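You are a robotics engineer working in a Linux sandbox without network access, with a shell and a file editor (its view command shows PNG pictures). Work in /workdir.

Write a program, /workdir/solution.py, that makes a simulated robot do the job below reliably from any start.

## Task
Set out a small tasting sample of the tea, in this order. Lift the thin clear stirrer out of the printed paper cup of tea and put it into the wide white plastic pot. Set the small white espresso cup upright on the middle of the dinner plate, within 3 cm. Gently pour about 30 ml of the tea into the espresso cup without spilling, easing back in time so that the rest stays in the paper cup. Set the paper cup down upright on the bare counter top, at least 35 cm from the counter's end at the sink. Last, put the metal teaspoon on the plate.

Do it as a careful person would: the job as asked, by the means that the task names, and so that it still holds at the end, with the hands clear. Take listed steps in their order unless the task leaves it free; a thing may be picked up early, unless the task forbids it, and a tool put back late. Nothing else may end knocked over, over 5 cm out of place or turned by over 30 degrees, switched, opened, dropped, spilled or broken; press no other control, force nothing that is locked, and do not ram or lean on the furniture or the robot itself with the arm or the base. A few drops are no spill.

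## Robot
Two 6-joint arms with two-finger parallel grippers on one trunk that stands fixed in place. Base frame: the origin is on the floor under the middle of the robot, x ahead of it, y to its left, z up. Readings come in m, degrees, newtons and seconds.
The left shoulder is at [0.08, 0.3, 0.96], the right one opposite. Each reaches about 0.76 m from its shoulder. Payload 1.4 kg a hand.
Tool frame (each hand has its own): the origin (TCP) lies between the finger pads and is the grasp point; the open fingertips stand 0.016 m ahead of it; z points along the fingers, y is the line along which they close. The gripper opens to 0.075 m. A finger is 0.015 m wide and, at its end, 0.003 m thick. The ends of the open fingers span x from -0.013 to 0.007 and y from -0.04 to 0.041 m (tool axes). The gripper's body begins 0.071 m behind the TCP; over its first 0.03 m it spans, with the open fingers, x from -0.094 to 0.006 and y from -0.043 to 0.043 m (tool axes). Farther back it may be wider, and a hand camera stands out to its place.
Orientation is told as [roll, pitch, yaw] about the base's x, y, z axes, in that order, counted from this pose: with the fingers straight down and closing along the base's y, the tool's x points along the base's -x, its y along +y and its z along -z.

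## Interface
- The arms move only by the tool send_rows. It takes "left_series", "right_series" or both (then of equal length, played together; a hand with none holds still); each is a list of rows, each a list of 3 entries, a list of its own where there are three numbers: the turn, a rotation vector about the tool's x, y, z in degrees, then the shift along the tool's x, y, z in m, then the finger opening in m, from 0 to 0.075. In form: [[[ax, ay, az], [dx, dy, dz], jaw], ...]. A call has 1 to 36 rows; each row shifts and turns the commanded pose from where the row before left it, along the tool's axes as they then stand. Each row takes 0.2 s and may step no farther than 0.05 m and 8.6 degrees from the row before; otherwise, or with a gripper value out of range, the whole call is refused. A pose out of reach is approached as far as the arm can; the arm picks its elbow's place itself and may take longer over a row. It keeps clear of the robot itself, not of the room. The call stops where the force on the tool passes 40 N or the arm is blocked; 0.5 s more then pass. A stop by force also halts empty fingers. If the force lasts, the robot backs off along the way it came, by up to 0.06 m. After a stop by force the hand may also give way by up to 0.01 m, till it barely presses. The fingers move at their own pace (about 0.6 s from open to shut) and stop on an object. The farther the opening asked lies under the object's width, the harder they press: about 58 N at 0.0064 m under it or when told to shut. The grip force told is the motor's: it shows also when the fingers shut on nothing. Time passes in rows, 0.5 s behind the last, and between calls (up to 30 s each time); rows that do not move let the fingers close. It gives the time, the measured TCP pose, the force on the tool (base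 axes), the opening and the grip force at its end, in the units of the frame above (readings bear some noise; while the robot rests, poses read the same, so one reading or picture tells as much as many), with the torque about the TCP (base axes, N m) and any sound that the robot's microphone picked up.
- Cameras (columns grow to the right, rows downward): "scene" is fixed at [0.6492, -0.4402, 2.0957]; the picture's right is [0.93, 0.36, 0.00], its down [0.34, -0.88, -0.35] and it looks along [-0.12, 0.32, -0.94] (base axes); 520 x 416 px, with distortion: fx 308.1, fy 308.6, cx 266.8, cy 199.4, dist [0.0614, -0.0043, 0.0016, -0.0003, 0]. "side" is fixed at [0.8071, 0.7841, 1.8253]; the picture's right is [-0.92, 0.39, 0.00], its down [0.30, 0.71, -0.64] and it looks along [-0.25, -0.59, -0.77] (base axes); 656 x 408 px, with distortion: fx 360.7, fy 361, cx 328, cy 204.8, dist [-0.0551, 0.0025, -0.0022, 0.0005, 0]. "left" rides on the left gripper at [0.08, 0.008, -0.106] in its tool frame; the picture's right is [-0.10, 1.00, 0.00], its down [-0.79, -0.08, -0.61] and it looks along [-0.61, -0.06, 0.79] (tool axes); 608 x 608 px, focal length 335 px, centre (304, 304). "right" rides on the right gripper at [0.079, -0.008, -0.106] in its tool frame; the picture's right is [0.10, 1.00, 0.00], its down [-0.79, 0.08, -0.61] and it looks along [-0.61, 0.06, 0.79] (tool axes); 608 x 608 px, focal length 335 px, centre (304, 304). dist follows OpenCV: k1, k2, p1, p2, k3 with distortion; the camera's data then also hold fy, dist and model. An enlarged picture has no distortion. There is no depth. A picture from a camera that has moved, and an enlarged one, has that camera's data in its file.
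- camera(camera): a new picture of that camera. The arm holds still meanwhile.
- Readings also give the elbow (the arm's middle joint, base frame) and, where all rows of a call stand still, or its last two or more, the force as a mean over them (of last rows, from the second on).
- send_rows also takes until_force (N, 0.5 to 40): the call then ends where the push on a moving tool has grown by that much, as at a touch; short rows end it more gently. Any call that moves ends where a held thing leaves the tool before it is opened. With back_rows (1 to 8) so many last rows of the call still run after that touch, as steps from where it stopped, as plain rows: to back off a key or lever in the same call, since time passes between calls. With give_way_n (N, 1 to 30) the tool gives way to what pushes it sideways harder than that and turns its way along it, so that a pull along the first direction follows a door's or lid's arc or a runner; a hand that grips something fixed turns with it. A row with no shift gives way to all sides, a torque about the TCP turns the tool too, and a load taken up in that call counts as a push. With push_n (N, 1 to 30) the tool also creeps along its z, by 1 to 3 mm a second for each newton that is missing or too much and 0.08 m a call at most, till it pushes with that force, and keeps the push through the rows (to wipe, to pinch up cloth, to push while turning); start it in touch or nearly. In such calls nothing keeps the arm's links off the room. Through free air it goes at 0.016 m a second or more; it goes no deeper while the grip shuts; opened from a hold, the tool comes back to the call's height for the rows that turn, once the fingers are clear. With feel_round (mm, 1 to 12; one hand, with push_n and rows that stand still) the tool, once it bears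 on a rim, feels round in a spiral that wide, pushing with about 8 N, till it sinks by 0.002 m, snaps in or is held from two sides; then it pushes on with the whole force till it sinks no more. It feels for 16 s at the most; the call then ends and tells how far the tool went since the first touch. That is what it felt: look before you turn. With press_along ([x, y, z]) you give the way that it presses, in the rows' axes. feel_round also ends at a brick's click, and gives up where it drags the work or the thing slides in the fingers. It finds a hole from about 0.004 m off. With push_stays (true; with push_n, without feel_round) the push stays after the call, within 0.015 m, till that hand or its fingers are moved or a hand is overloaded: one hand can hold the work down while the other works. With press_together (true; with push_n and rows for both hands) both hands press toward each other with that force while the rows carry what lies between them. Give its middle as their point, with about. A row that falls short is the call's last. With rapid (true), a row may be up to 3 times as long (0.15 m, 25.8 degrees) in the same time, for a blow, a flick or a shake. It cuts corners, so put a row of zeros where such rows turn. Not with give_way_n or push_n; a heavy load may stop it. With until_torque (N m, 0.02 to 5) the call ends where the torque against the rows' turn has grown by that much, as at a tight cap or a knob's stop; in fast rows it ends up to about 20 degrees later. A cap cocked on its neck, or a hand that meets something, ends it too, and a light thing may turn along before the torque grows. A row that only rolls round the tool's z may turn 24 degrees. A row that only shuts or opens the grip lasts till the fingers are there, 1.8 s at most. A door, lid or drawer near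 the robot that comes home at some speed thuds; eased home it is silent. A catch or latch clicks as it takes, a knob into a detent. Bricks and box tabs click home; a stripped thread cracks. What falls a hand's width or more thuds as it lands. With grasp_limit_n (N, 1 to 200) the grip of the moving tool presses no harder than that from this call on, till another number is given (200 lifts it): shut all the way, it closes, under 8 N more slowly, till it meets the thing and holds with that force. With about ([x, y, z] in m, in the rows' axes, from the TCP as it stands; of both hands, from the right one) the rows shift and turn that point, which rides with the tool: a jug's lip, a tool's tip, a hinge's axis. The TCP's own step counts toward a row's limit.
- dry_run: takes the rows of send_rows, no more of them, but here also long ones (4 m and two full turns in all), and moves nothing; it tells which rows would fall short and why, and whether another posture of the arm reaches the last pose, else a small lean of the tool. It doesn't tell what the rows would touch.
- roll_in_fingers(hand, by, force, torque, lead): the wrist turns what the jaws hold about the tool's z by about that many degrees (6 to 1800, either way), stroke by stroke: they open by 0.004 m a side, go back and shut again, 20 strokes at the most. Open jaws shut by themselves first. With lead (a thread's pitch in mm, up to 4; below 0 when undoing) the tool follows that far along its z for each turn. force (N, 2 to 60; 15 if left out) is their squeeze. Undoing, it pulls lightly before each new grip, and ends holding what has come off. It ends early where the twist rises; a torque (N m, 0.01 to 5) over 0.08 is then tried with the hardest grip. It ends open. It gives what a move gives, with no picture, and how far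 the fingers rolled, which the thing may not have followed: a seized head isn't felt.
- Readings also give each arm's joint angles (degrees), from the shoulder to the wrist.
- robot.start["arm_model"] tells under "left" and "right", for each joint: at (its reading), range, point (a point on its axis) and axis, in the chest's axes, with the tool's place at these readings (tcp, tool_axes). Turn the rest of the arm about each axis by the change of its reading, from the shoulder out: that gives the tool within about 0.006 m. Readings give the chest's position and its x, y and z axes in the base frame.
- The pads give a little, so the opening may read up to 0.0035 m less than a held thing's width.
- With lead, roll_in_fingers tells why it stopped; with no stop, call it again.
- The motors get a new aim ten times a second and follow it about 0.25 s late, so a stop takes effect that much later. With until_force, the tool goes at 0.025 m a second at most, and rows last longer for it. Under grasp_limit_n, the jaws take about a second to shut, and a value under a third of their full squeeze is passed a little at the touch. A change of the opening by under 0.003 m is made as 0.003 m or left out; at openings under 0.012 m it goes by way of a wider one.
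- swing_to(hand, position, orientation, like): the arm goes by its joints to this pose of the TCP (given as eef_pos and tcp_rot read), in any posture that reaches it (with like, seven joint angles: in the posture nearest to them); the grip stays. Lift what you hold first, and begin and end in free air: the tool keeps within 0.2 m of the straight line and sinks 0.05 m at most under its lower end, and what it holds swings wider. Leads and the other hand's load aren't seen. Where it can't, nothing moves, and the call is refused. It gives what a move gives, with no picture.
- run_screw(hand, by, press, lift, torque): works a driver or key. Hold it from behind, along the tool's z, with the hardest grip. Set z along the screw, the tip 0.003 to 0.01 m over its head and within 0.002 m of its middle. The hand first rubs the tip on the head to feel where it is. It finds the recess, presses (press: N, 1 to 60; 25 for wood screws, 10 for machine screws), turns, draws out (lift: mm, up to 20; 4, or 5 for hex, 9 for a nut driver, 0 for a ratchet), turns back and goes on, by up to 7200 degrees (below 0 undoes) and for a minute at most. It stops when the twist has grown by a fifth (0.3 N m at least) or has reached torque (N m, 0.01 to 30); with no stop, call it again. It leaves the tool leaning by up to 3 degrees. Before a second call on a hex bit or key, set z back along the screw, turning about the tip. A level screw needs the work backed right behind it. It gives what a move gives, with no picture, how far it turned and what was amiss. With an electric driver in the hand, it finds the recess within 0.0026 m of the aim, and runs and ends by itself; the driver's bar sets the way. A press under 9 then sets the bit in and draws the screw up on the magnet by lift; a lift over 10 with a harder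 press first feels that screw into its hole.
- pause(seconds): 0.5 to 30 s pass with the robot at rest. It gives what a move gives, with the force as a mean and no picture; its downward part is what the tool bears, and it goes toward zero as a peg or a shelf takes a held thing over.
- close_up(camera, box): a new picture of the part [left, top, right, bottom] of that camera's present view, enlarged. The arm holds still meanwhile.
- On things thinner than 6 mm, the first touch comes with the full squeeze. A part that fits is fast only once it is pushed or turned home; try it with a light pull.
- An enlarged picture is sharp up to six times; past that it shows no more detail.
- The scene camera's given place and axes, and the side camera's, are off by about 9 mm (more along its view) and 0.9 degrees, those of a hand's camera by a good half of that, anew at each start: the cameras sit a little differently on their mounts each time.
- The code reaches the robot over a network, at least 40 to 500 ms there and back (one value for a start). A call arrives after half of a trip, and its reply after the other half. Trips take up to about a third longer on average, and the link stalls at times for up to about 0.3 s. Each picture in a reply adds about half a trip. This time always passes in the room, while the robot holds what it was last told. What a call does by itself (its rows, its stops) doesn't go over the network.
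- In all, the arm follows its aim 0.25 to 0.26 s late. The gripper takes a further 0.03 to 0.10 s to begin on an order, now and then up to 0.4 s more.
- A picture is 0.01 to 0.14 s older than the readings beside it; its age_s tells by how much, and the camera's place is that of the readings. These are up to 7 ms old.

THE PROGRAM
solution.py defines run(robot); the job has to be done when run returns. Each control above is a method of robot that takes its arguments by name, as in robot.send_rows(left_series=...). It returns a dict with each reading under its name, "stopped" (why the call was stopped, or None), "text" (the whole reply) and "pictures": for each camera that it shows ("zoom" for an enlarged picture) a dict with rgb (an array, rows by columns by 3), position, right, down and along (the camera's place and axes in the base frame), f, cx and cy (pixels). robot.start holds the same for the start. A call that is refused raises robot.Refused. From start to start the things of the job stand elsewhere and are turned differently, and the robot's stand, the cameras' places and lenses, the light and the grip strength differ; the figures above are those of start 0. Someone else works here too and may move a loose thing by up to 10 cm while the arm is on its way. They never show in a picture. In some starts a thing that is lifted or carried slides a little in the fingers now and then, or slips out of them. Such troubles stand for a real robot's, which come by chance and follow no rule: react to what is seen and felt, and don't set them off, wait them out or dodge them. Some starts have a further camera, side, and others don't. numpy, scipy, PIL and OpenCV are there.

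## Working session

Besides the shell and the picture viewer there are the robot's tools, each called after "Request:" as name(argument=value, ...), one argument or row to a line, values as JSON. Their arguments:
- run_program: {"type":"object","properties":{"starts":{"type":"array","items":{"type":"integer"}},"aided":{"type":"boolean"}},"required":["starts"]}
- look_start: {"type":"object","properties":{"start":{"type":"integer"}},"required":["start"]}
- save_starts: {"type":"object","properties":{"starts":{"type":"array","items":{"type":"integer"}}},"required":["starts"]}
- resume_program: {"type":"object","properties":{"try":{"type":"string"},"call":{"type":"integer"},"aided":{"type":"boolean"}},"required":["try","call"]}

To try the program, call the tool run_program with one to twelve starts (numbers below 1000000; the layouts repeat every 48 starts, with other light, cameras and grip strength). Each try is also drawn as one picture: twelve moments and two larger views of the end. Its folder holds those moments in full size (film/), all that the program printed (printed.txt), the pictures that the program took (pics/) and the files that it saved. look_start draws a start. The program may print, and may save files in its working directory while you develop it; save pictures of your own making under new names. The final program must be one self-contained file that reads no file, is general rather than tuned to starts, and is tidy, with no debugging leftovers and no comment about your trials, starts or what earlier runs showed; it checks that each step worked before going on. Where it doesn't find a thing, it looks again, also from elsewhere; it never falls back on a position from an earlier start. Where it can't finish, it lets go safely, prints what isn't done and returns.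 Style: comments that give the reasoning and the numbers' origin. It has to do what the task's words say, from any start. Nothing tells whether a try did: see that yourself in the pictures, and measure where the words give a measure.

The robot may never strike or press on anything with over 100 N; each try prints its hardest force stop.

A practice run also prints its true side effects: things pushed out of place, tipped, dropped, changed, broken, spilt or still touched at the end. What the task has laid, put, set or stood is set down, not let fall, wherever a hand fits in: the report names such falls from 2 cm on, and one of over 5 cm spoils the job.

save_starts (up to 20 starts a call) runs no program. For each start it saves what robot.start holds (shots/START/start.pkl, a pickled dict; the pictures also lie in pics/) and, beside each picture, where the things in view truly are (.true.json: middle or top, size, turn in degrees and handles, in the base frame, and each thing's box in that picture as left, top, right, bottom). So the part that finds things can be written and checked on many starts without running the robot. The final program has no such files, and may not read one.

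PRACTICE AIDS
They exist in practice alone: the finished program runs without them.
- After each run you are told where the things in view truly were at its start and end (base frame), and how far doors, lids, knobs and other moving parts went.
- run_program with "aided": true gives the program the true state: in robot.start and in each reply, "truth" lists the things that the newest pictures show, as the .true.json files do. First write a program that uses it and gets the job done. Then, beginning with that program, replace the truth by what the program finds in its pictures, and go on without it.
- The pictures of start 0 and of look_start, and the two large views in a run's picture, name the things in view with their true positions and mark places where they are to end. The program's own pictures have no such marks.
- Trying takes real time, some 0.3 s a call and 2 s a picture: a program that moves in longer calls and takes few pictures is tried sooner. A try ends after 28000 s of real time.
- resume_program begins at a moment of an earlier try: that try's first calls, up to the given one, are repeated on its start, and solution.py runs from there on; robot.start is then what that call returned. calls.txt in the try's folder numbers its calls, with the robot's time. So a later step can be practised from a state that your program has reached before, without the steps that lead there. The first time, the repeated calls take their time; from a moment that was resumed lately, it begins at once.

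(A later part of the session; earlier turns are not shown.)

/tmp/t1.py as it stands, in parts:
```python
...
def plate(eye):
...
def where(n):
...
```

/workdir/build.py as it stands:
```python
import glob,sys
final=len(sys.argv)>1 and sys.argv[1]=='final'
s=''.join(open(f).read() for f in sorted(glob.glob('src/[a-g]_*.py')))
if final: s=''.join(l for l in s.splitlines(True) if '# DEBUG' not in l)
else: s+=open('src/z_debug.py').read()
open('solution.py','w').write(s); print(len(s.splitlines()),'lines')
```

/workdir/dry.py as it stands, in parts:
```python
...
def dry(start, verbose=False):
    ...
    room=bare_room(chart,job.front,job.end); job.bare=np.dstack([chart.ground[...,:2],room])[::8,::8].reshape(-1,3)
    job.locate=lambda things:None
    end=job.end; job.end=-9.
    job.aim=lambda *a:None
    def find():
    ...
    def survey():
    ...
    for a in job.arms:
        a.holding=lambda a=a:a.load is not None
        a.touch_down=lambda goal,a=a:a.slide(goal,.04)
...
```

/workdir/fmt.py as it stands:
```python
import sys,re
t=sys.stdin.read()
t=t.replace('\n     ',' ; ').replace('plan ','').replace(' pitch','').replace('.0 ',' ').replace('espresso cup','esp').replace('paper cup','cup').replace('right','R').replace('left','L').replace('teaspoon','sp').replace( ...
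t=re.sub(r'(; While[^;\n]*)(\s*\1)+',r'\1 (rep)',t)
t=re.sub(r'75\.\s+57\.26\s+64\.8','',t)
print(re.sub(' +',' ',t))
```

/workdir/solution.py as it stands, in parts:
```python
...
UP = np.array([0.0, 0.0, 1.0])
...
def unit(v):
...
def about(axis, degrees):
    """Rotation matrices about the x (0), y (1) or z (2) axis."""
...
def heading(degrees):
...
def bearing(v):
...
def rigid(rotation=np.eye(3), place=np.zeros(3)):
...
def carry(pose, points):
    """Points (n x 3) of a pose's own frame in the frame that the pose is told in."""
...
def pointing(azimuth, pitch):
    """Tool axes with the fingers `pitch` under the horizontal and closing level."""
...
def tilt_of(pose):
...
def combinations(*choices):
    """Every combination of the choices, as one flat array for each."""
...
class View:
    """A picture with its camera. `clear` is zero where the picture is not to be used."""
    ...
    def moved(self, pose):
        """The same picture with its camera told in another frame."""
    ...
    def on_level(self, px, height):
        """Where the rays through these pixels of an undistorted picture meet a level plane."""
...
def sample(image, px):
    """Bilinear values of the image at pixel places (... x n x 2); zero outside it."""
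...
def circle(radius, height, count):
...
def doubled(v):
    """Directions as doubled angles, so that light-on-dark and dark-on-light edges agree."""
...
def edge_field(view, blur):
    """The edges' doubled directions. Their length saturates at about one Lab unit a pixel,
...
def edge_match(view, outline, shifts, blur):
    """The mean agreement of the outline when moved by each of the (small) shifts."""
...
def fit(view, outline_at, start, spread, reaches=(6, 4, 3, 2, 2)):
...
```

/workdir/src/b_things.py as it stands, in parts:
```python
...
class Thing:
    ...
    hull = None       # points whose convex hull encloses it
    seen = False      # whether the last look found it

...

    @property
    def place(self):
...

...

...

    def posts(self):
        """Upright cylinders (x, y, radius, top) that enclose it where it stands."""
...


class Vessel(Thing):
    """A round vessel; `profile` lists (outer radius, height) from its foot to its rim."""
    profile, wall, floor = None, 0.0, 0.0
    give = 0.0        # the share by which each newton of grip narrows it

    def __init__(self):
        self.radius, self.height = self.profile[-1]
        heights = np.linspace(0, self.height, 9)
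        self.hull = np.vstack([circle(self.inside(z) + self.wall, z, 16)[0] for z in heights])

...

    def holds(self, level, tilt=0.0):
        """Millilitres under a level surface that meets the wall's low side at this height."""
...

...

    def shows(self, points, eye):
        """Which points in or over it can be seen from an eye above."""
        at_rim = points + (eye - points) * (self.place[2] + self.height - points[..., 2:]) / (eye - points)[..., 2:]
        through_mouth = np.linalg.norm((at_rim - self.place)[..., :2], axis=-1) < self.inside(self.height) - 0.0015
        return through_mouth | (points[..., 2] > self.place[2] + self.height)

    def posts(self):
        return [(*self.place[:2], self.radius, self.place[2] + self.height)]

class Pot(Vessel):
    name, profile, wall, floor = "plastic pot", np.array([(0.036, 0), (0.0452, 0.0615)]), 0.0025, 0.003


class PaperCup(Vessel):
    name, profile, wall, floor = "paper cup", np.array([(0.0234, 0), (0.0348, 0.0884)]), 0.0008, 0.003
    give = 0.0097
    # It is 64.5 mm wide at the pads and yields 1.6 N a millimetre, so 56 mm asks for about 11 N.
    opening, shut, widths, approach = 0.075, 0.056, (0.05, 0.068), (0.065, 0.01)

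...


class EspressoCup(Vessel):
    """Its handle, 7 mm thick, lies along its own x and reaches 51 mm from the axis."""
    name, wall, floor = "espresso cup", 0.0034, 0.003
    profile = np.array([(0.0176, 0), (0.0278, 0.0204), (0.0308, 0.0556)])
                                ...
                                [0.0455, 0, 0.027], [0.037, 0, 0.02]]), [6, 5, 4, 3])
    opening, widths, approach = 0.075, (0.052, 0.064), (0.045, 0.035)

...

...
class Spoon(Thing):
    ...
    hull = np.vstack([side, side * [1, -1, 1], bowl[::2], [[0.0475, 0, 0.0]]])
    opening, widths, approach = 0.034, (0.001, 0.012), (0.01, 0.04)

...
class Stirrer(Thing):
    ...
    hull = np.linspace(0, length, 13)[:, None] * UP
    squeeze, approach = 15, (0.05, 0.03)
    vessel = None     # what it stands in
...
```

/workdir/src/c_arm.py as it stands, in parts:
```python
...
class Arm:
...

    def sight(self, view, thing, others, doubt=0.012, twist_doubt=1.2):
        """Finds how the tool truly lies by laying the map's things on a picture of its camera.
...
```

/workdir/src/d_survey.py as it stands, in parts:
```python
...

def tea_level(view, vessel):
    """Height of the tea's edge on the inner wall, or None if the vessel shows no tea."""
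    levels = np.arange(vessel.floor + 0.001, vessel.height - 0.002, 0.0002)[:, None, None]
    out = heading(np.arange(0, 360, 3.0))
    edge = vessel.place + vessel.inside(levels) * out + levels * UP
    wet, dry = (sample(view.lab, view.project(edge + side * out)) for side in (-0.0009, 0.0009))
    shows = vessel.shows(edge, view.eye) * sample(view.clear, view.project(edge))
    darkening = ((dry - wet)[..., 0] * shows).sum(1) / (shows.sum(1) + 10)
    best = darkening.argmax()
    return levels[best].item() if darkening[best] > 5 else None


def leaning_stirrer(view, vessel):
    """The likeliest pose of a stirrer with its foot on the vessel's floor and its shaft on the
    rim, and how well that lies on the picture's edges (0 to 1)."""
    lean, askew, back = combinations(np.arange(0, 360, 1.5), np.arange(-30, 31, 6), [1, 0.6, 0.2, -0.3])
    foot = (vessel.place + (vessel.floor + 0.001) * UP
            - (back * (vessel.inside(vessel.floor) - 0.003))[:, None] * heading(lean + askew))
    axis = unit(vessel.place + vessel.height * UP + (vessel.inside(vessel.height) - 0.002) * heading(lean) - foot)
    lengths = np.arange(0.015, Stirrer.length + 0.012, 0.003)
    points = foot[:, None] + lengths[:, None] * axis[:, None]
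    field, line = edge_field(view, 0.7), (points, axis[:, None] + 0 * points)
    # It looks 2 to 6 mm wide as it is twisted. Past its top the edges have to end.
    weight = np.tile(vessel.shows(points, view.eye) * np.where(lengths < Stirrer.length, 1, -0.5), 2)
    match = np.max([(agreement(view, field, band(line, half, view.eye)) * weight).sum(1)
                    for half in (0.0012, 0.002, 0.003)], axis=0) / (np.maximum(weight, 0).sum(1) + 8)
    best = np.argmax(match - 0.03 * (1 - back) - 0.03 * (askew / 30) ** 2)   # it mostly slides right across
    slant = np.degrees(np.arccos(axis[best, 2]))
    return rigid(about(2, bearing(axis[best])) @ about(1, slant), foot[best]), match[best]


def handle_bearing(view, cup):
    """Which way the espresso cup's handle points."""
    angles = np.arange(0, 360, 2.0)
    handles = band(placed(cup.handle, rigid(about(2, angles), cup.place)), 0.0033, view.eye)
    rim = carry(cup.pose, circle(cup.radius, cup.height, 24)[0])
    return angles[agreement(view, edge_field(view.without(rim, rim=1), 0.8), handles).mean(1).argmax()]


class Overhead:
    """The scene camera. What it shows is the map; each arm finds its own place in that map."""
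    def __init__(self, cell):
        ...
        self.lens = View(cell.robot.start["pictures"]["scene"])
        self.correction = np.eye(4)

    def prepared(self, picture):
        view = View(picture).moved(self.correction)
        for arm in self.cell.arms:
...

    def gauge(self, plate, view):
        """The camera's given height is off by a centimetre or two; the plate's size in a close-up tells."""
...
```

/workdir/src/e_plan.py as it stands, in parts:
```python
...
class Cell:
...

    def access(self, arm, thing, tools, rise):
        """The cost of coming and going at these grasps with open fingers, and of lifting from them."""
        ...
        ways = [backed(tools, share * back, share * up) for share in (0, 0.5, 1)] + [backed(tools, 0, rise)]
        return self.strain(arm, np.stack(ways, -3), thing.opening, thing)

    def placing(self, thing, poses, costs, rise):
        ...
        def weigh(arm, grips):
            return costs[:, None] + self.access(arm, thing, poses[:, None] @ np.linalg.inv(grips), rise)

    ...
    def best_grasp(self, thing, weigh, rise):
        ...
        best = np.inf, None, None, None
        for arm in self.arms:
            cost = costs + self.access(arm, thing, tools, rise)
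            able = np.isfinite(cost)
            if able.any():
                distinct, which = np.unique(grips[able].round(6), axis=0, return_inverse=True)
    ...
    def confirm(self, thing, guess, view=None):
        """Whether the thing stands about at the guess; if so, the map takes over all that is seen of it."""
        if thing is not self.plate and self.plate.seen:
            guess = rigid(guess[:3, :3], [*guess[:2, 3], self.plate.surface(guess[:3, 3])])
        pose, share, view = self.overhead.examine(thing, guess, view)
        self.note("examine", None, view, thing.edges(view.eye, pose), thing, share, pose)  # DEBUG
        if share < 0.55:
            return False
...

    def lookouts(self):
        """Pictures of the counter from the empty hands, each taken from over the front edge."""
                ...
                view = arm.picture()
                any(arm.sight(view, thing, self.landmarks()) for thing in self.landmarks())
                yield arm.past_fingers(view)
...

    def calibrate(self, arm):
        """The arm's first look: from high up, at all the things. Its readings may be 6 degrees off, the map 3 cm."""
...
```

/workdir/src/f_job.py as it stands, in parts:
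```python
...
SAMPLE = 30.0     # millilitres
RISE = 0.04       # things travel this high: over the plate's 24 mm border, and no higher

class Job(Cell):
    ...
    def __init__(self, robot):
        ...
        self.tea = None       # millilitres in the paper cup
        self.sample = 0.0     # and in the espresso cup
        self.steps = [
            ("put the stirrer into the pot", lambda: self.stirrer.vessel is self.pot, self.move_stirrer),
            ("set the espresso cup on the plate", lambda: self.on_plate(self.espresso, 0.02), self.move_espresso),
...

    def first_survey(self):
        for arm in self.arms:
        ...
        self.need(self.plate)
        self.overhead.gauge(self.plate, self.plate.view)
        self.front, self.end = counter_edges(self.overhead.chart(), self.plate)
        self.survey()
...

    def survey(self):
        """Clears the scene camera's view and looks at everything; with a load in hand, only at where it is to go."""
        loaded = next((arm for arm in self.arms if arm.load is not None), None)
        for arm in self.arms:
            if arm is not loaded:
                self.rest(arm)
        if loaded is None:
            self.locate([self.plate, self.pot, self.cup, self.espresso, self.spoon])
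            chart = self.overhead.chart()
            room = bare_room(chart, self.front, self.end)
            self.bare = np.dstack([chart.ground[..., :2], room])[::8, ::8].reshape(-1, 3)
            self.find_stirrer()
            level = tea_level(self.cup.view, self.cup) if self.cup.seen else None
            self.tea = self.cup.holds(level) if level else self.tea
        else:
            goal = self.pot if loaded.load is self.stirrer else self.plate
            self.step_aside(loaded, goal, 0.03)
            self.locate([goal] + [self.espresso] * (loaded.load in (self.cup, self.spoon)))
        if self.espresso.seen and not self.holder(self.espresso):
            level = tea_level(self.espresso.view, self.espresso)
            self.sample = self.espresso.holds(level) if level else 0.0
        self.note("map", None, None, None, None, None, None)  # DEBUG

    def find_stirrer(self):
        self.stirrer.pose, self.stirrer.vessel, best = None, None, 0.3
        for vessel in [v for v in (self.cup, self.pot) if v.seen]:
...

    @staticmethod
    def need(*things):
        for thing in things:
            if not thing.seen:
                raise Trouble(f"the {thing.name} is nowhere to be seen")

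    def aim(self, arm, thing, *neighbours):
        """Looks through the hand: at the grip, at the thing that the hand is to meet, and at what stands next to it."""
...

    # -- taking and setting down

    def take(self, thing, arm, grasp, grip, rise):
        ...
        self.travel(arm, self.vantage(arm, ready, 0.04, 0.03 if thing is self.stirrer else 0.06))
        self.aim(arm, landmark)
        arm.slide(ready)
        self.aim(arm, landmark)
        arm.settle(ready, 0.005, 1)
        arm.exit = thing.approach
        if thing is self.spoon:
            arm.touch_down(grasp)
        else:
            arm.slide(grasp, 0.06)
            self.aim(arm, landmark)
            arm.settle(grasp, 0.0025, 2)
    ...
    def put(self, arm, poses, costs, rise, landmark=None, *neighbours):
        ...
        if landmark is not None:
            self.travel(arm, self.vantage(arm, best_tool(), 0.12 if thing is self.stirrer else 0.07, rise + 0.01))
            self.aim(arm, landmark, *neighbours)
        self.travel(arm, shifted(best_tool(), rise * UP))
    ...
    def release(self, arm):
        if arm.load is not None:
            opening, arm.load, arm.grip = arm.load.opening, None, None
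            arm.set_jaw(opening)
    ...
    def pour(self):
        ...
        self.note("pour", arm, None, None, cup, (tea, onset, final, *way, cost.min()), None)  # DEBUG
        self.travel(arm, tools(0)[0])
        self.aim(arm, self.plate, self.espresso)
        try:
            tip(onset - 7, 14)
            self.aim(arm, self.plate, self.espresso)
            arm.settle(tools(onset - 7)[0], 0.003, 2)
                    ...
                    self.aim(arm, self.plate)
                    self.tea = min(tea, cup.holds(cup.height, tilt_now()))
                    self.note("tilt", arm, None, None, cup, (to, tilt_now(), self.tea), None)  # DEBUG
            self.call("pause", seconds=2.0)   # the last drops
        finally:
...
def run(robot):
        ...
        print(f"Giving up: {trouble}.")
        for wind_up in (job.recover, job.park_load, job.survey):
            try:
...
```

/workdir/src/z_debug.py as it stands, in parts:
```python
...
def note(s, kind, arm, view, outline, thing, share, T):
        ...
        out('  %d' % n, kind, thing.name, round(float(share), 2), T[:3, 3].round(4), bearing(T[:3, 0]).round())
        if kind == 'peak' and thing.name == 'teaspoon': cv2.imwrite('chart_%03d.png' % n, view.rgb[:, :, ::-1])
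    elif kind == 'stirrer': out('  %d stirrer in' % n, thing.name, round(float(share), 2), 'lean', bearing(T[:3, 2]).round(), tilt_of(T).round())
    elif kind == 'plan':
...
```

View /workdir/pics/m.jpg

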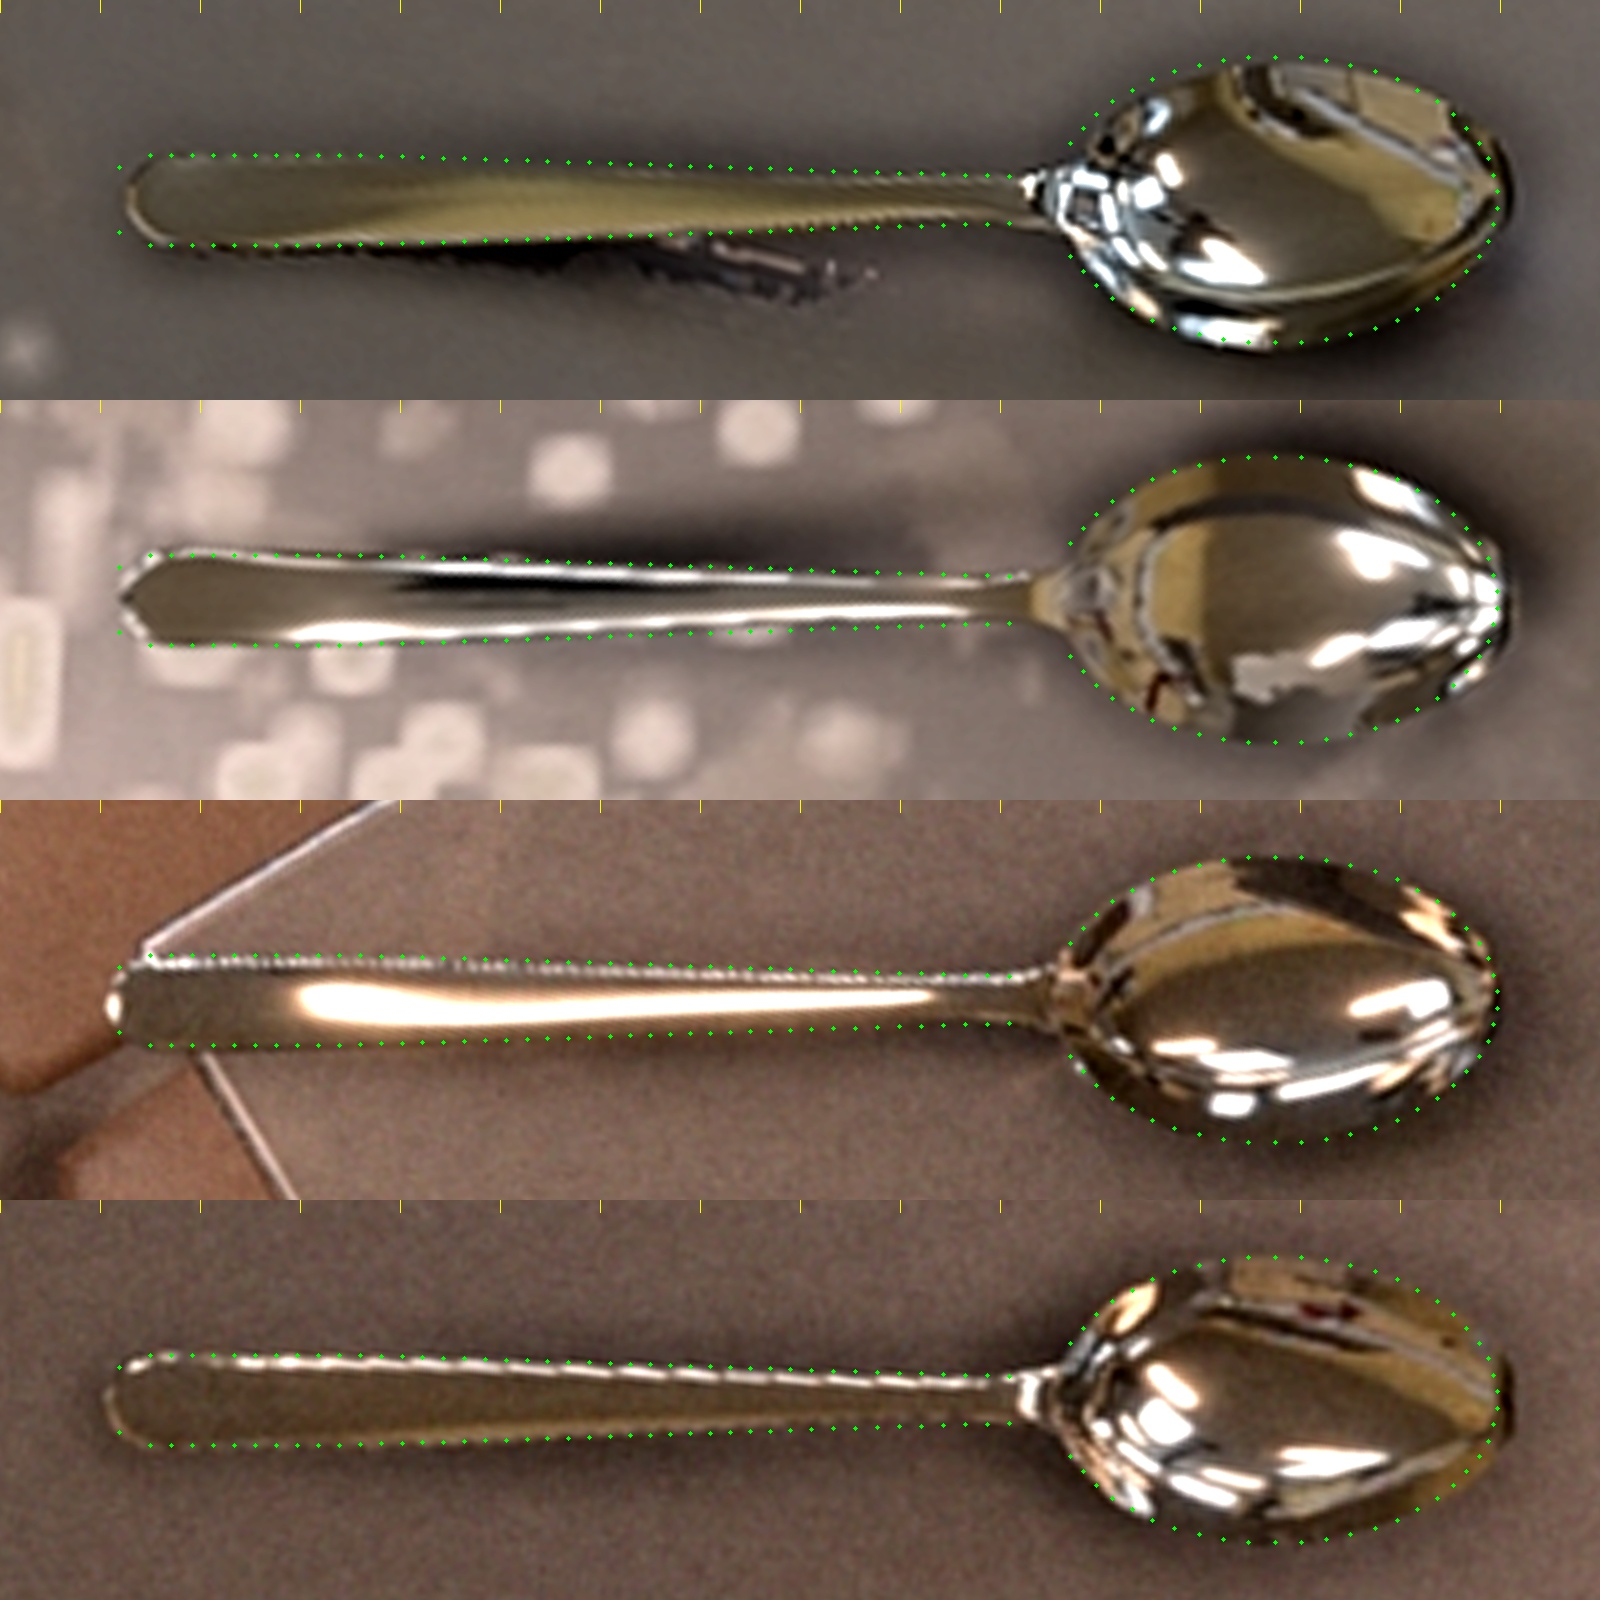

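```bash
cd /workdir && cat > ed.py <<'EOF'
def sub(f,old,new,count=1):
    f='src/'+f; s=open(f).read(); assert s.count(old)>=1,(f,old[:60]); assert count==0 or s.count(old)==count,(f,old[:60],s.count(old)); open(f,'w').write(s.replace(old,new))
def between(f,a,b,new):
    f='src/'+f; s=open(f).read(); i=s.index(a); j=s.index(b,i) if b else len(s); open(f,'w').write(s[:i]+new+s[j:])
EOF
python - <<'EOF'
from ed import *
B,C,D,E,F='b_things.py','c_arm.py','d_survey.py','e_plan.py','f_job.py'
between(B,"    seen = False ","    @property",'''    seen = False      # whether the last look found it,
    view = None       # and in which close-up
    sure = 0.55       # the share of its edges that has to show; look-alikes reach 0.35

    opening, parting = 0.075, 0.075   # between the fingers on the way in, and on the way out
    shut, squeeze = 0.0, 20           # the opening asked and the newtons allowed in the grip
    widths = (-1, 1)                  # what such a grip can read
    approach = (0.0, 0.0)             # how far back and up from the grasp the last straight move begins

''')
sub(B,'''    profile, wall, floor = None, 0.0, 0.0
''','''    profile = None
    wall = 0.0        # the rim's thickness
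    inset = 0.0       # how far within the profile its hollow lies,
    floor = 0.003     # and how high that begins
''')
between(B,"        heights = np.linspace(0, self.height, 9)","    def holds",'''        self.hull = np.vstack([circle(self.inside(z) + self.inset, z, 16)[0] for z in np.linspace(0, self.height, 9)])

    def inside(self, height):
        return np.interp(height, self.profile[:, 1], self.profile[:, 0]) - self.inset

''')
between(B,"    def shows(self","    def posts",'''    def shows(self, points, eye):
        """Which points in or over it an eye above sees clear of the rim."""
        over_rim = points[..., 2] - self.place[2] - self.height
        at_rim = points - (eye - points) * (over_rim / (eye - points)[..., 2])[..., None]
        out = np.linalg.norm((at_rim - self.place)[..., :2], axis=-1) - self.radius
        return (out < -self.wall - 0.0015) | ((out > 0.0015) & (over_rim > 0))

''')
sub(B,'''name, profile, wall, floor = "plastic pot", np.array([(0.036, 0), (0.0452, 0.0615)]), 0.0025, 0.003''','''name, profile, wall, inset = "plastic pot", np.array([(0.036, 0), (0.0452, 0.0615)]), 0.0025, 0.0025''')
sub(B,'''name, profile, wall, floor = "paper cup", np.array([(0.0234, 0), (0.0348, 0.0884)]), 0.0008, 0.003''','''name, profile, wall, inset = "paper cup", np.array([(0.0234, 0), (0.0348, 0.0884)]), 0.0008, 0.0022''')
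sub(B,"opening, shut, widths, approach = 0.075, 0.056, (0.05, 0.068), (0.065, 0.01)","shut, widths, approach = 0.056, (0.05, 0.068), (0.065, 0.01)")
sub(B,'name, wall, floor = "espresso cup", 0.0034, 0.003','name, wall, inset = "espresso cup", 0.0034, 0.0039')
sub(B,"opening, widths, approach = 0.075, (0.052, 0.064), (0.045, 0.035)","widths, approach = (0.052, 0.064), (0.045, 0.035)")
sub(B,"opening, widths, approach = 0.034, (0.001, 0.012), (0.01, 0.04)","opening, parting, widths, approach = 0.034, 0.022, (0.001, 0.012), (0.01, 0.04)\n    sure = 0.48       # it mirrors the counter, so stretches of its edge fade")
between(B,"    squeeze, approach = 15",None,'''    opening, parting, squeeze, approach = 0.07, 0.025, 15, (0.05, 0.03)
    vessel = None     # what it stands in

    def grasps(self):
        """By its top, over the cup's mouth, about the way that it leans. Fingers that come askew
        meet over its foot and sweep its top along the rim, so that the foot does not shove the cup."""
        askew, pitch = combinations(np.arange(-37.5, 38, 7.5), [28, 35, 45])
        held = rigid(about(2, bearing(self.pose[:3, 2]) + askew) @ about(1, tilt_of(self.pose)), self.place)
        azimuth = bearing(held[:, :3, 2])
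        pinch = self.place + (self.length - 0.003) * held[:, :3, 2] - 0.004 * heading(azimuth)
        tools = rigid(pointing(azimuth, pitch), pinch)
        return tools, np.linalg.inv(tools) @ held, 0.6 * (askew / 37.5) ** 2 + 0.1 * (pitch != 35)
''')
between(D,"def tea_level","def handle_bearing",'''def tea_level(view, vessel):
    """Height of the tea's edge on the inner wall, or None if the vessel shows no tea."""
    levels = np.arange(vessel.floor + 0.001, vessel.height - 0.008, 0.0002)[:, None, None]
    out = heading(np.arange(0, 360, 3.0))
    edge = vessel.place + vessel.inside(levels) * out + levels * UP
    shows = vessel.shows(edge, view.eye) * sample(view.clear, view.project(edge))
    tea, wet, dry, wall = ((sample(view.lab, view.project(edge + side * out)) * shows[..., None]).sum(1)
                           / (shows.sum(1)[:, None] + 10) + 1e-6 for side in (-0.005, -0.0008, 0.0008, 0.002))
    # Shade darkens the wall too, but only tea is redder than it: by 0.25 or more in a / L, shade by 0.04.
    darkening = (dry - wet)[:, 0] * (tea[:, 1] / tea[:, 0] - wall[:, 1] / wall[:, 0] > 0.1)
    return levels[darkening.argmax()].item() if darkening.max() > 4 else None


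def leaning_stirrer(view, vessel):
    """The likeliest pose of a stirrer with its foot on the vessel's floor and its shaft on the
    rim, and over how many millimetres the picture bears that out."""
    field, lengths = edge_field(view, 0.8), np.arange(0.012, Stirrer.length + 0.012, 0.003)
    pixel = np.linalg.norm(vessel.place - view.eye) / view.focal[0]

    def weigh(lean, askew, back):
        foot = vessel.place + 0.006 * UP - (back * (vessel.inside(0.006) - 0.003))[:, None] * heading(lean + askew)
        axis = unit(vessel.place + vessel.height * UP + (vessel.inside(vessel.height) - 0.003) * heading(lean) - foot)
        points = foot[:, None] + lengths[:, None] * axis[:, None]
        px = view.project(points)
        step = (px[:, -1:] - px[:, :1]) / (len(lengths) - 1)
        normal = unit(step[..., ::-1] * [1, -1])
        # It looks 2 to 6 mm wide as it is twisted, and both its edges have to show. Past its top they have to end.
        weight = vessel.shows(points, view.eye) * np.where(lengths < Stirrer.length, 1, -0.5)
        evidence = -np.inf
        for half in np.array([0.0011, 0.0017, 0.0024, 0.0031]) / pixel:
            edges = np.minimum(*((sample(field, px + side * normal) * doubled(normal)).sum(-1) for side in (half, -half)))
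            evidence = np.maximum(evidence, ((np.maximum(edges, 0) - 0.15) * weight).sum(1))
        evidence = evidence * np.linalg.norm(step[:, 0], axis=1) * pixel * 1000
        slant = np.degrees(np.arccos(axis[:, 2]))
        # Mostly it slides right across; that settles what one picture leaves open.
        return evidence - 2 * (1 - back) - 2 * (askew / 30) ** 2, foot, bearing(axis), slant

    coarse = np.array(combinations(np.arange(0, 360, 1.5), np.arange(-48, 49, 4), [1, 0.6, 0.2, -0.3]))
    likely = coarse[:, np.argsort(-weigh(*coarse)[0])[:40]]
    nudges = np.array(combinations([-0.5, 0, 0.5], [-1.4, 0, 1.4], [-0.13, 0, 0.1]))
    evidence, foot, lean, slant = weigh(*(likely[:, :, None] + nudges[:, None]).reshape(3, -1))
    best = evidence.argmax()
    return rigid(about(2, lean[best]) @ about(1, slant[best]), foot[best]), evidence[best]


''')
between(D,"    def gauge(self",None,'''    def gauge(self, plate, guess):
        """The camera's given height is off by up to 3 cm; the size of the plate, if it is at the guess, tells."""
        view = self.close_up(guess[:3, 3], 0.3)
        points, along = plate.edges(view.eye, guess)
        ray = (guess[:3, 3] - view.eye) / (guess[:3, 3] - view.eye)[2]
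        moves = np.array([[1, 0, 0], [0, 1, 0], ray])
        tries = np.stack(combinations(*[np.arange(-8, 9) * 0.0015] * 2, np.arange(-5, 6) * 0.01), 1)
        start = tries[edge_match(view, (points, along), tries @ moves, 1.2).argmax()]
        x, found, _ = fit(view, lambda x: (points + x @ moves, along), start, [0.01, 0.01, 0.03], (3, 2, 2))
        if found.mean() > 0.7:
            self.correction = rigid(place=-x[2] * ray)
''')
sub(D,"        self.correction = np.eye(4)\n","        self.correction = None   # of its given place, once gauged\n")
sub(D,"view = View(picture).moved(self.correction)","view = View(picture) if self.correction is None else View(picture).moved(self.correction)")
sub(E,'''        if thing is not self.plate and self.plate.seen:
''','''        if thing is self.plate and self.overhead.correction is None:
            self.overhead.gauge(thing, guess)
        if thing is not self.plate and self.plate.seen:
''')
sub(E,"if share < 0.55:","if share < thing.sure:")
sub(F,"        self.overhead.gauge(self.plate, self.plate.view)\n","")
sub(F,"best = None, None, 0.3","best = None, None, 6.0")
# parting
sub(E,"def access(self, arm, thing, tools, rise):","def access(self, arm, thing, tools, opening, rise):")
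sub(E,"np.stack(ways, -3), thing.opening, thing)","np.stack(ways, -3), opening, thing)")
sub(E,"poses[:, None] @ np.linalg.inv(grips), rise)","poses[:, None] @ np.linalg.inv(grips), thing.parting, rise)")
sub(E,"self.access(arm, thing, tools, rise)","self.access(arm, thing, tools, thing.opening, rise)")
sub(F,"arm.load.opening, None, None","arm.load.parting, None, None")
EOF
python build.py; cat > t.py <<'EOF'
import tools,lg,cv2,pickle,time,re,sys
import solution as S
from solution import *
print=S._print
ims=[]
def one(p,thing,z=.85):
    view=View(p)
    g=view.on_level(view.size/2,.89)
    ch=from_above([view],g[:2]-.07,g[:2]+.07,.001)
    guess=peaks(ch,thing,1)[0][1]; guess[2,3]=z
    pose,share,_=Overhead.examine(None,thing,guess,view); thing.pose=pose
    lv=tea_level(view,thing); t=time.time()
    st=leaning_stirrer(view,thing) if not isinstance(thing,EspressoCup) else None
    print(thing.name,round(share,2),lv and (round(lv,4),round(thing.holds(lv),1)),st and (round(st[1],1),bearing(st[0][:3,2]).round(),tilt_of(st[0]).round(),round(time.time()-t,1)))
    im=p['rgb'][:,:,::-1].copy()
    if st and st[1]>3: tools.dots(im,view.project(carry(st[0],Stirrer.hull)),r=.7)
    u=view.project(thing.place+.05*UP).astype(int); ims.append(im[max(u[1]-100,0):u[1]+100,max(u[0]-100,0):u[0]+100])
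for run,cs,es,ps in (('008_start1',[12],[14],[9]),('008_start3',[11,47,98],[13,75],[9,46]),('008_start4',[11,52,108],[13,82],[9,47]),('007_start1',[0,106],[107],[20,24]),('007_start49',[0,109],[110],[20,24])):
    L=lg.log(run); print(run)
    def P(n):
        p=dict(next(iter(L[n][2]['pictures'].values()))); 
        if p['rgb'].ndim<3: p['rgb']=cv2.imdecode(p['rgb'],1)
        return p
    for n in cs: one(P(n),PaperCup())
    for n in es: one(P(n),EspressoCup(),.855 if n>20 else .85)
    for n in ps: one(P(n),Pot())
tools.montage(ims,'pics/m.jpg',cols=7,w=260)
c=PaperCup(); print(c.holds(.042),c.tilt_that_leaves(c.holds(.042)),c.holds(.0276),c.tilt_that_leaves(c.holds(.0276)))
EOF
rm -f pics/m.jpg; python t.py
```

```text
1690 lines
008_start1
paper cup 0.79 (0.0422, np.float64(71.8)) (np.float64(49.1), np.float64(-37.0), np.float64(27.0), 0.7)
espresso cup 0.99 None None
plastic pot 0.92 None (np.float64(-2.4), np.float64(109.0), np.float64(40.0), 0.7)
008_start3
paper cup 0.72 (0.0406, np.float64(68.3)) (np.float64(38.5), np.float64(-42.0), np.float64(31.0), 0.5)
paper cup 0.7 (0.0392, np.float64(65.3)) (np.float64(-2.9), np.float64(35.0), np.float64(16.0), 0.5)
paper cup 0.76 (0.0388, np.float64(64.4)) (np.float64(-2.5), np.float64(-39.0), np.float64(17.0), 0.5)
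espresso cup 0.97 None None
espresso cup 0.9 None None
plastic pot 0.72 None (np.float64(-1.2), np.float64(85.0), np.float64(29.0), 0.6)
plastic pot 0.72 None (np.float64(51.5), np.float64(86.0), np.float64(53.0), 0.5)
008_start4
paper cup 0.84 (0.0434, np.float64(74.5)) (np.float64(40.0), np.float64(-40.0), np.float64(31.0), 0.6)
paper cup 0.84 (0.0426, np.float64(72.7)) (np.float64(-4.0), np.float64(-87.0), np.float64(23.0), 0.6)
paper cup 0.78 (0.0424, np.float64(72.3)) (np.float64(-1.2), np.float64(-91.0), np.float64(25.0), 0.5)
espresso cup 0.98 None None
espresso cup 0.85 None None
plastic pot 0.66 None (np.float64(-4.0), np.float64(112.0), np.float64(26.0), 0.6)
plastic pot 0.67 None (np.float64(62.0), np.float64(-95.0), np.float64(52.0), 0.6)
007_start1
paper cup 0.8 (0.0422, np.float64(71.8)) (np.float64(48.4), np.float64(-37.0), np.float64(27.0), 0.6)
paper cup 0.75 (0.028, np.float64(42.3)) (np.float64(-2.2), np.float64(106.0), np.float64(21.0), 0.6)
espresso cup 0.76 (0.0256, np.float64(30.7)) None
plastic pot 0.92 None (np.float64(62.6), np.float64(-93.0), np.float64(53.0), 0.6)
plastic pot 0.92 None (np.float64(73.6), np.float64(-122.0), np.float64(52.0), 0.6)
007_start49
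paper cup 0.93 (0.0414, np.float64(70.1)) (np.float64(53.3), np.float64(-39.0), np.float64(31.0), 0.6)
paper cup 0.98 (0.026, np.float64(38.5)) (np.float64(-4.8), np.float64(68.0), np.float64(15.0), 0.6)
espresso cup 0.82 (0.03, np.float64(39.0)) None
plastic pot 0.93 None (np.float64(39.8), np.float64(-101.0), np.float64(50.0), 0.6)
plastic pot 0.97 None (np.float64(68.8), np.float64(-122.0), np.float64(53.0), 0.6)
71.39246882366396 57.243093445346766 41.55098712810949 65.30350935530129
```

View /workdir/pics/m.jpg

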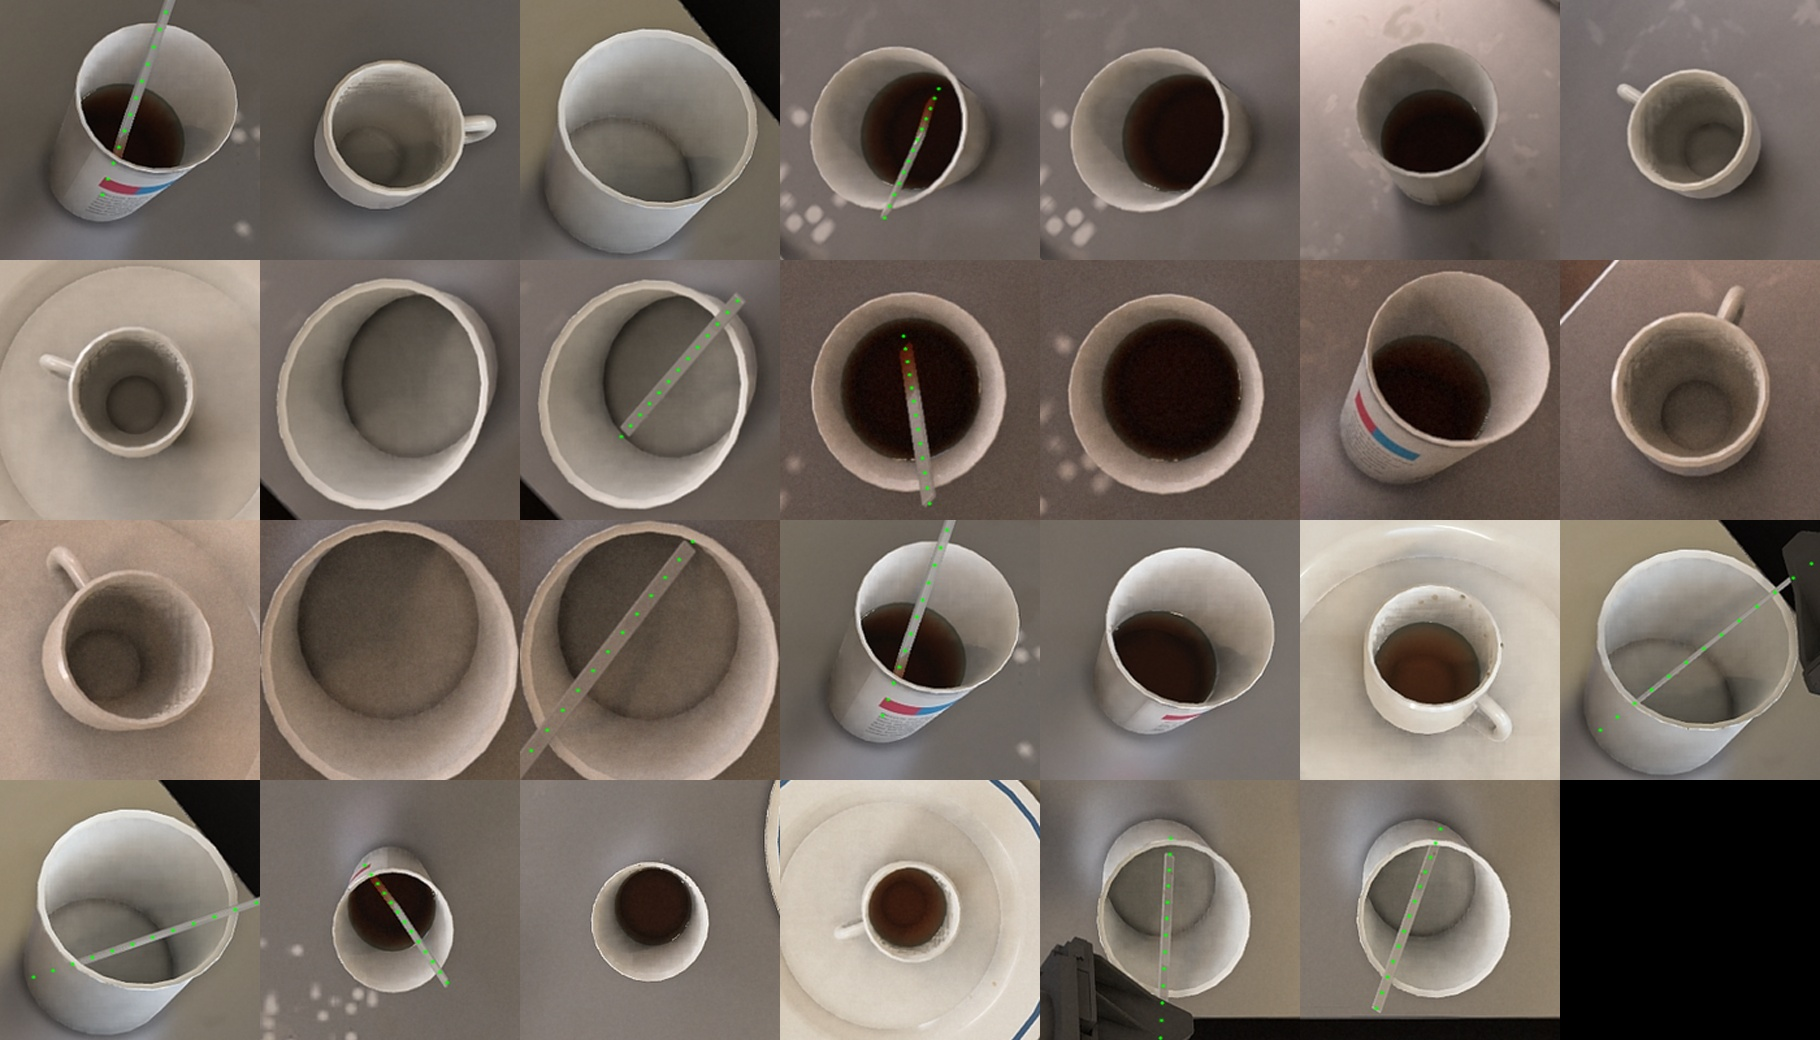

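```bash
cd /workdir && python - <<'EOF'
from ed import *
B,C,D,E,F='b_things.py','c_arm.py','d_survey.py','e_plan.py','f_job.py'
between(F,"    def survey(self):","    def find_stirrer",'''    def survey(self):
        """Clears the scene camera's view and looks at everything; with a load in hand, only at where it is to go."""
        loaded = next((arm for arm in self.arms if arm.load is not None), None)
        for arm in self.arms:
            if arm is not loaded:
                self.rest(arm)
        if loaded is not None:
            goals = {self.stirrer: [self.pot], self.espresso: [self.plate]}.get(loaded.load, [self.plate, self.espresso])
            self.step_aside(loaded, goals[0], 0.03)
            self.locate(goals, thorough=False)
            if not all(goal.seen for goal in goals):
                self.park_load()
                return self.survey()
        else:
            self.locate([self.plate, self.pot, self.cup, self.espresso, self.spoon])
            chart = self.overhead.chart()
            room = bare_room(chart, self.front, self.end)
            self.bare = np.dstack([chart.ground[..., :2], room])[::8, ::8].reshape(-1, 3)
            self.find_stirrer()
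            self.tea = self.cup.contents() or self.tea
        if self.has_poured and not self.holder(self.espresso):
            self.sample = self.espresso.contents() or self.sample
        self.note("map", None, None, None, None, None, None)  # DEBUG

''')
sub(F,"        self.sample = 0.0     # and in the espresso cup\n","        self.sample = 0.0     # and in the espresso cup\n        self.has_poured = False\n")
sub(F,"self.cup.contents()","self.contents(self.cup)")
sub(F,"self.espresso.contents()","self.contents(self.espresso)")
sub(F,"    def find_stirrer(self):",'''    @staticmethod
    def contents(vessel):
        """Millilitres of tea in the vessel's last close-up, or None."""
        level = tea_level(vessel.view, vessel) if vessel.seen else None
        return level and vessel.holds(level)

    def find_stirrer(self):''')
between(F,"    def aim(self","    # -- taking",'''    def aim(self, arm, thing, *neighbours, doubt=0.008):
        """Looks through the hand: at the grip, at the thing that the hand is to meet, and at what stands next to it."""
        view = arm.picture()
        if isinstance(arm.load, Vessel):
            arm.check_grip(view)
        if thing is not None and not arm.sight(view, thing, self.landmarks(), doubt):
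            raise Trouble(f"the {thing.name} is no longer where it was")
        for other in neighbours:
            if arm.misses(view, other, self.landmarks()):
                raise Trouble(f"the {other.name} is no longer where it was")

''')
sub(F,'''        self.aim(arm, landmark)
        arm.slide(ready)
        self.aim(arm, landmark)
        arm.settle(ready, 0.005, 1)
        arm.exit = thing.approach
        if thing is self.spoon:
            arm.touch_down(grasp)
        else:
            arm.slide(grasp, 0.06)
''','''        self.aim(arm, landmark, doubt=FAR_DOUBT)
        arm.slide(ready)
        arm.exit = thing.approach
        if thing is self.spoon:   # from so close its reflections may drown its edges; the first look then has to do
            arm.sight(arm.picture(), thing, self.landmarks(), 0.005)
            arm.settle(ready, 0.004, 2)
            arm.touch_down(grasp)
        else:
            self.aim(arm, landmark)
            arm.settle(ready, 0.005, 1)
            arm.slide(grasp, 0.06)
''')
sub(F,'''rise + 0.01))
            self.aim(arm, landmark, *neighbours)''','''rise + 0.01))
            self.aim(arm, landmark, *neighbours, doubt=FAR_DOUBT)''')
sub(F,'''        self.travel(arm, tools(0)[0])
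        self.aim(arm, self.plate, self.espresso)''','''        self.travel(arm, tools(0)[0])
        self.aim(arm, self.plate, self.espresso, doubt=FAR_DOUBT)''')
sub(F,"RISE = 0.04 ","FAR_DOUBT = 0.018   # how far an arm's error changes on a long way; on a short one it is a few millimetres\nRISE = 0.04 ")
sub(F,'''                    self.tea = min(tea, cup.holds(cup.height, tilt_now()))
''','''                    self.tea = min(tea, cup.holds(cup.height, tilt_now()))
                    self.sample = before + tea - self.tea   # until the level is seen
''')
sub(F,'''        try:
            tip(onset - 7, 14)''','''        try:
            before, self.has_poured = self.sample, True
            tip(onset - 7, 14)''')
sub(C,"def sight(self, view, thing, others, doubt=0.012, twist_doubt=1.2):","def sight(self, view, thing, others, doubt, twist_doubt=1.2):")
sub(E,"any(arm.sight(view, thing, self.landmarks()) for thing","any(arm.sight(view, thing, self.landmarks(), 0.02) for thing")
between(E,"    def lookouts(self):","    def calibrate",'''    def search(self, thing, thorough):
        """Looks for the thing all over the counter: in a plain picture, in enlargements, then through the hands."""
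        def found_in(chart, view=None):
            others = [t for t in self.landmarks() if t not in (thing, self.plate)]
            for score, guess in peaks(chart, thing, 6):
                free = all(np.linalg.norm((guess[:3, 3] - t.place)[:2]) > t.radius for t in others)
                self.note("peak", None, chart, None, thing, score, guess)  # DEBUG
                if score > 0.25 and free and self.confirm(thing, guess, view):
                    return True
            return False

        if thing is not self.spoon and found_in(self.overhead.chart()):   # the spoon is too thin for that chart
            return True
        if thing is self.plate or not self.plate.seen:
            return found_in(self.overhead.fine_chart((0.25, -0.8), (0.95, 0.6), 0.002))
        low, high = (self.front - 0.03, self.end - 0.03), (self.plate.place[0] + 0.15, self.end + 0.55)
        farther = (low[0], high[1] - 0.15), (high[0], high[1] + 0.35)
        if any(found_in(self.overhead.fine_chart(*part)) for part in ((low, high), farther)):
            return True
        for arm, side in [(arm, side) for arm in self.arms for side in (0.6, 0.15) if thorough]:
            self.calibrate(arm)
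            self.travel(arm, arm.facing(arm.azimuth_of(np.array([0.55, -side * arm.sign, 0])), 0.33, COUNTER + 0.27, 62))
            view = arm.picture()
            any(arm.sight(view, landmark, self.landmarks(), 0.02) for landmark in self.landmarks())
            view = arm.past_fingers(view)
            self.rest(arm)
            if found_in(from_above([view], low, farther[1], 0.0011), view):
                return True
        return False

    def locate(self, things, thorough=True):
        """Brings the map up to date on these things: first where they were, and failing that anywhere."""
        for thing in things:
            thing.seen = thing.pose is not None and self.confirm(thing, thing.pose)
        for thing in things:
            thing.seen = thing.seen or self.search(thing, thorough)

''')
sub(F,"        for wind_up in (job.recover, job.park_load, job.survey):","        for wind_up in (job.recover, job.park_load, job.stand_clear):")
sub(F,'''        for arm in self.arms:
            self.rest(arm)
        self.locate([self.plate])''','''        self.stand_clear()
        self.locate([self.plate])''')
sub(F,'''        for arm in self.arms:
            if arm is not loaded:
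                self.rest(arm)
        if loaded is not None:''','''        self.stand_clear()
        if loaded is not None:''')
sub(F,'''    def first_survey(self):''','''    def stand_clear(self):
        for arm in self.arms:
            if arm.load is None:
                self.rest(arm)

    def first_survey(self):''')
sub('z_debug.py',"view.rgb[:, :, ::-1])\n","view.rgb[:, :, ::-1].astype(np.uint8))\n")
EOF
sed -i 's/job.aim=lambda \*a:None/job.aim=lambda *a,**k:None/; s/job.locate=lambda things:None/job.locate=lambda *a,**k:None/; s/^        a.holding=lambda/        a.sight=lambda *x:True; a.picture=lambda:None\n        a.holding=lambda/' dry.py; python build.py; export OMP_NUM_THREADS=1; (python dry.py 28 32 19 > dryA.txt 2>&1 & python dry.py 41 4 16 > dryB.txt 2>&1; wait); cat dryA.txt dryB.txt | python fmt.py
```

```text
1702 lines
28 ok | sim 190 s, 72 calls, cpu 3 s ; st R 1.42 az -0 28 ; esp L 1.75 az -51 28 ; cup L 2.04 az -30 25 ; pour [ 75. 56.25 64.33 270. -75. 1.52] ; sp R inf az 71 60 ; sp L 1.87 az -75 40.0
32 ok | sim 165 s, 61 calls, cpu 2 s ; st R 0.75 az -16 35 ; esp L 1.61 az -61 28 ; cup L 2.12 az -38 25 ; pour [75. 56.25 64.33 75. 75. 1.6 ] ; sp L 2.02 az -15 40.0
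19 ok | sim 189 s, 72 calls, cpu 4 s ; st R 1.6 az -0 28 ; esp L 0.68 az 14 32 ; cup L 1.26 az -30 30 ; pour [ 75. 56.25 64.33 270. -70. 1.2 ] ; sp R inf az 49 45 ; sp L 1.05 az -0 40.0
41 ok | sim 181 s, 71 calls, cpu 4 s ; st R 0.53 az -38 35 ; esp R 1.38 az 15 28 ; cup R 2.08 az -22 25 ; pour [ 75. 56.25 64.33 277.5 -75. 1.53] ; sp R inf az -88 70 ; sp R 2.13 az 90 40.0
4 five attempts to put the st into the pot have failed | sim 19 s, 6 calls, cpu 0 s ; While trying to put the st into the pot: neither arm can reach the st and take it on. (rep); While trying to put the st into the pot: neither arm can reach the st and take it on.
16 ok | sim 148 s, 59 calls, cpu 2 s ; st R 0.86 az -38 35 ; esp R 0.71 az -79 37 ; cup R 0.73 az -30 30 ; pour [75. 56.25 64.33 82.5 60. 0.66] ; sp R 0.96 az -82 45.0
```

```bash
cd /workdir && python - <<'EOF'
from ed import *
B,C,D,E,F='b_things.py','c_arm.py','d_survey.py','e_plan.py','f_job.py'
between(B,"        askew, pitch = combinations(np.arange(-37.5",None,'''        askew, pitch = combinations(np.arange(-45, 46, 7.5), [20, 28, 35, 45])
        azimuth, slant = bearing(self.pose[:3, 2]) + askew, tilt_of(self.pose)
        sweep = self.length * np.sin(np.radians(slant)) * np.sin(np.radians(askew))
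        excess = sweep - np.clip(sweep, -0.022, 0.022)   # the open fingers have to pass it with 13 mm to spare
        held = rigid(about(2, azimuth) @ about(1, slant), self.place - excess[:, None] * heading(azimuth + 90))
        pinch = held[:, :3, 3] + (self.length - 0.003) * held[:, :3, 2] - 0.004 * heading(azimuth)
        tools = rigid(pointing(azimuth, pitch), pinch)
        return tools, np.linalg.inv(tools) @ held, 0.8 * (askew / 45) ** 2 + 0.2 * ((pitch - 35) / 15) ** 2
''')
EOF
python build.py; export OMP_NUM_THREADS=1; (python dry.py 28 32 19 > dryA.txt 2>&1 & python dry.py 4 16 > dryB.txt 2>&1; wait); cat dryA.txt dryB.txt | python fmt.py
```

```text
1704 lines
28 ok | sim 190 s, 72 calls, cpu 3 s ; st R 1.01 az -8 20 ; esp L 1.75 az -51 28 ; cup L 2.04 az -30 25 ; pour [ 75. 56.25 64.33 270. -75. 1.52] ; sp R inf az 71 60 ; sp L 1.87 az -75 40.0
32 ok | sim 165 s, 61 calls, cpu 1 s ; st R 0.73 az -16 35 ; esp L 1.61 az -61 28 ; cup L 2.12 az -38 25 ; pour [75. 56.25 64.33 75. 75. 1.6 ] ; sp L 2.02 az -15 40.0
19 ok | sim 190 s, 72 calls, cpu 3 s ; st R 1.21 az -8 20 ; esp L 0.68 az 14 32 ; cup L 1.26 az -30 30 ; pour [ 75. 56.25 64.33 270. -70. 1.2 ] ; sp R inf az 49 45 ; sp L 1.05 az -0 40.0
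4 ok | sim 191 s, 72 calls, cpu 2 s ; st R 1.22 az -8 20 ; esp L 1.67 az -60 28 ; cup L 2.3 az -38 25 ; pour [75. 56.25 64.33 75. 75. 1.43] ; sp R inf az 59 60 ; sp L 1.6 az -15 40.0
16 ok | sim 148 s, 59 calls, cpu 2 s ; st R 0.86 az -38 35 ; esp R 0.71 az -79 37 ; cup R 0.73 az -30 30 ; pour [75. 56.25 64.33 82.5 60. 0.66] ; sp R 0.96 az -82 45.0
```

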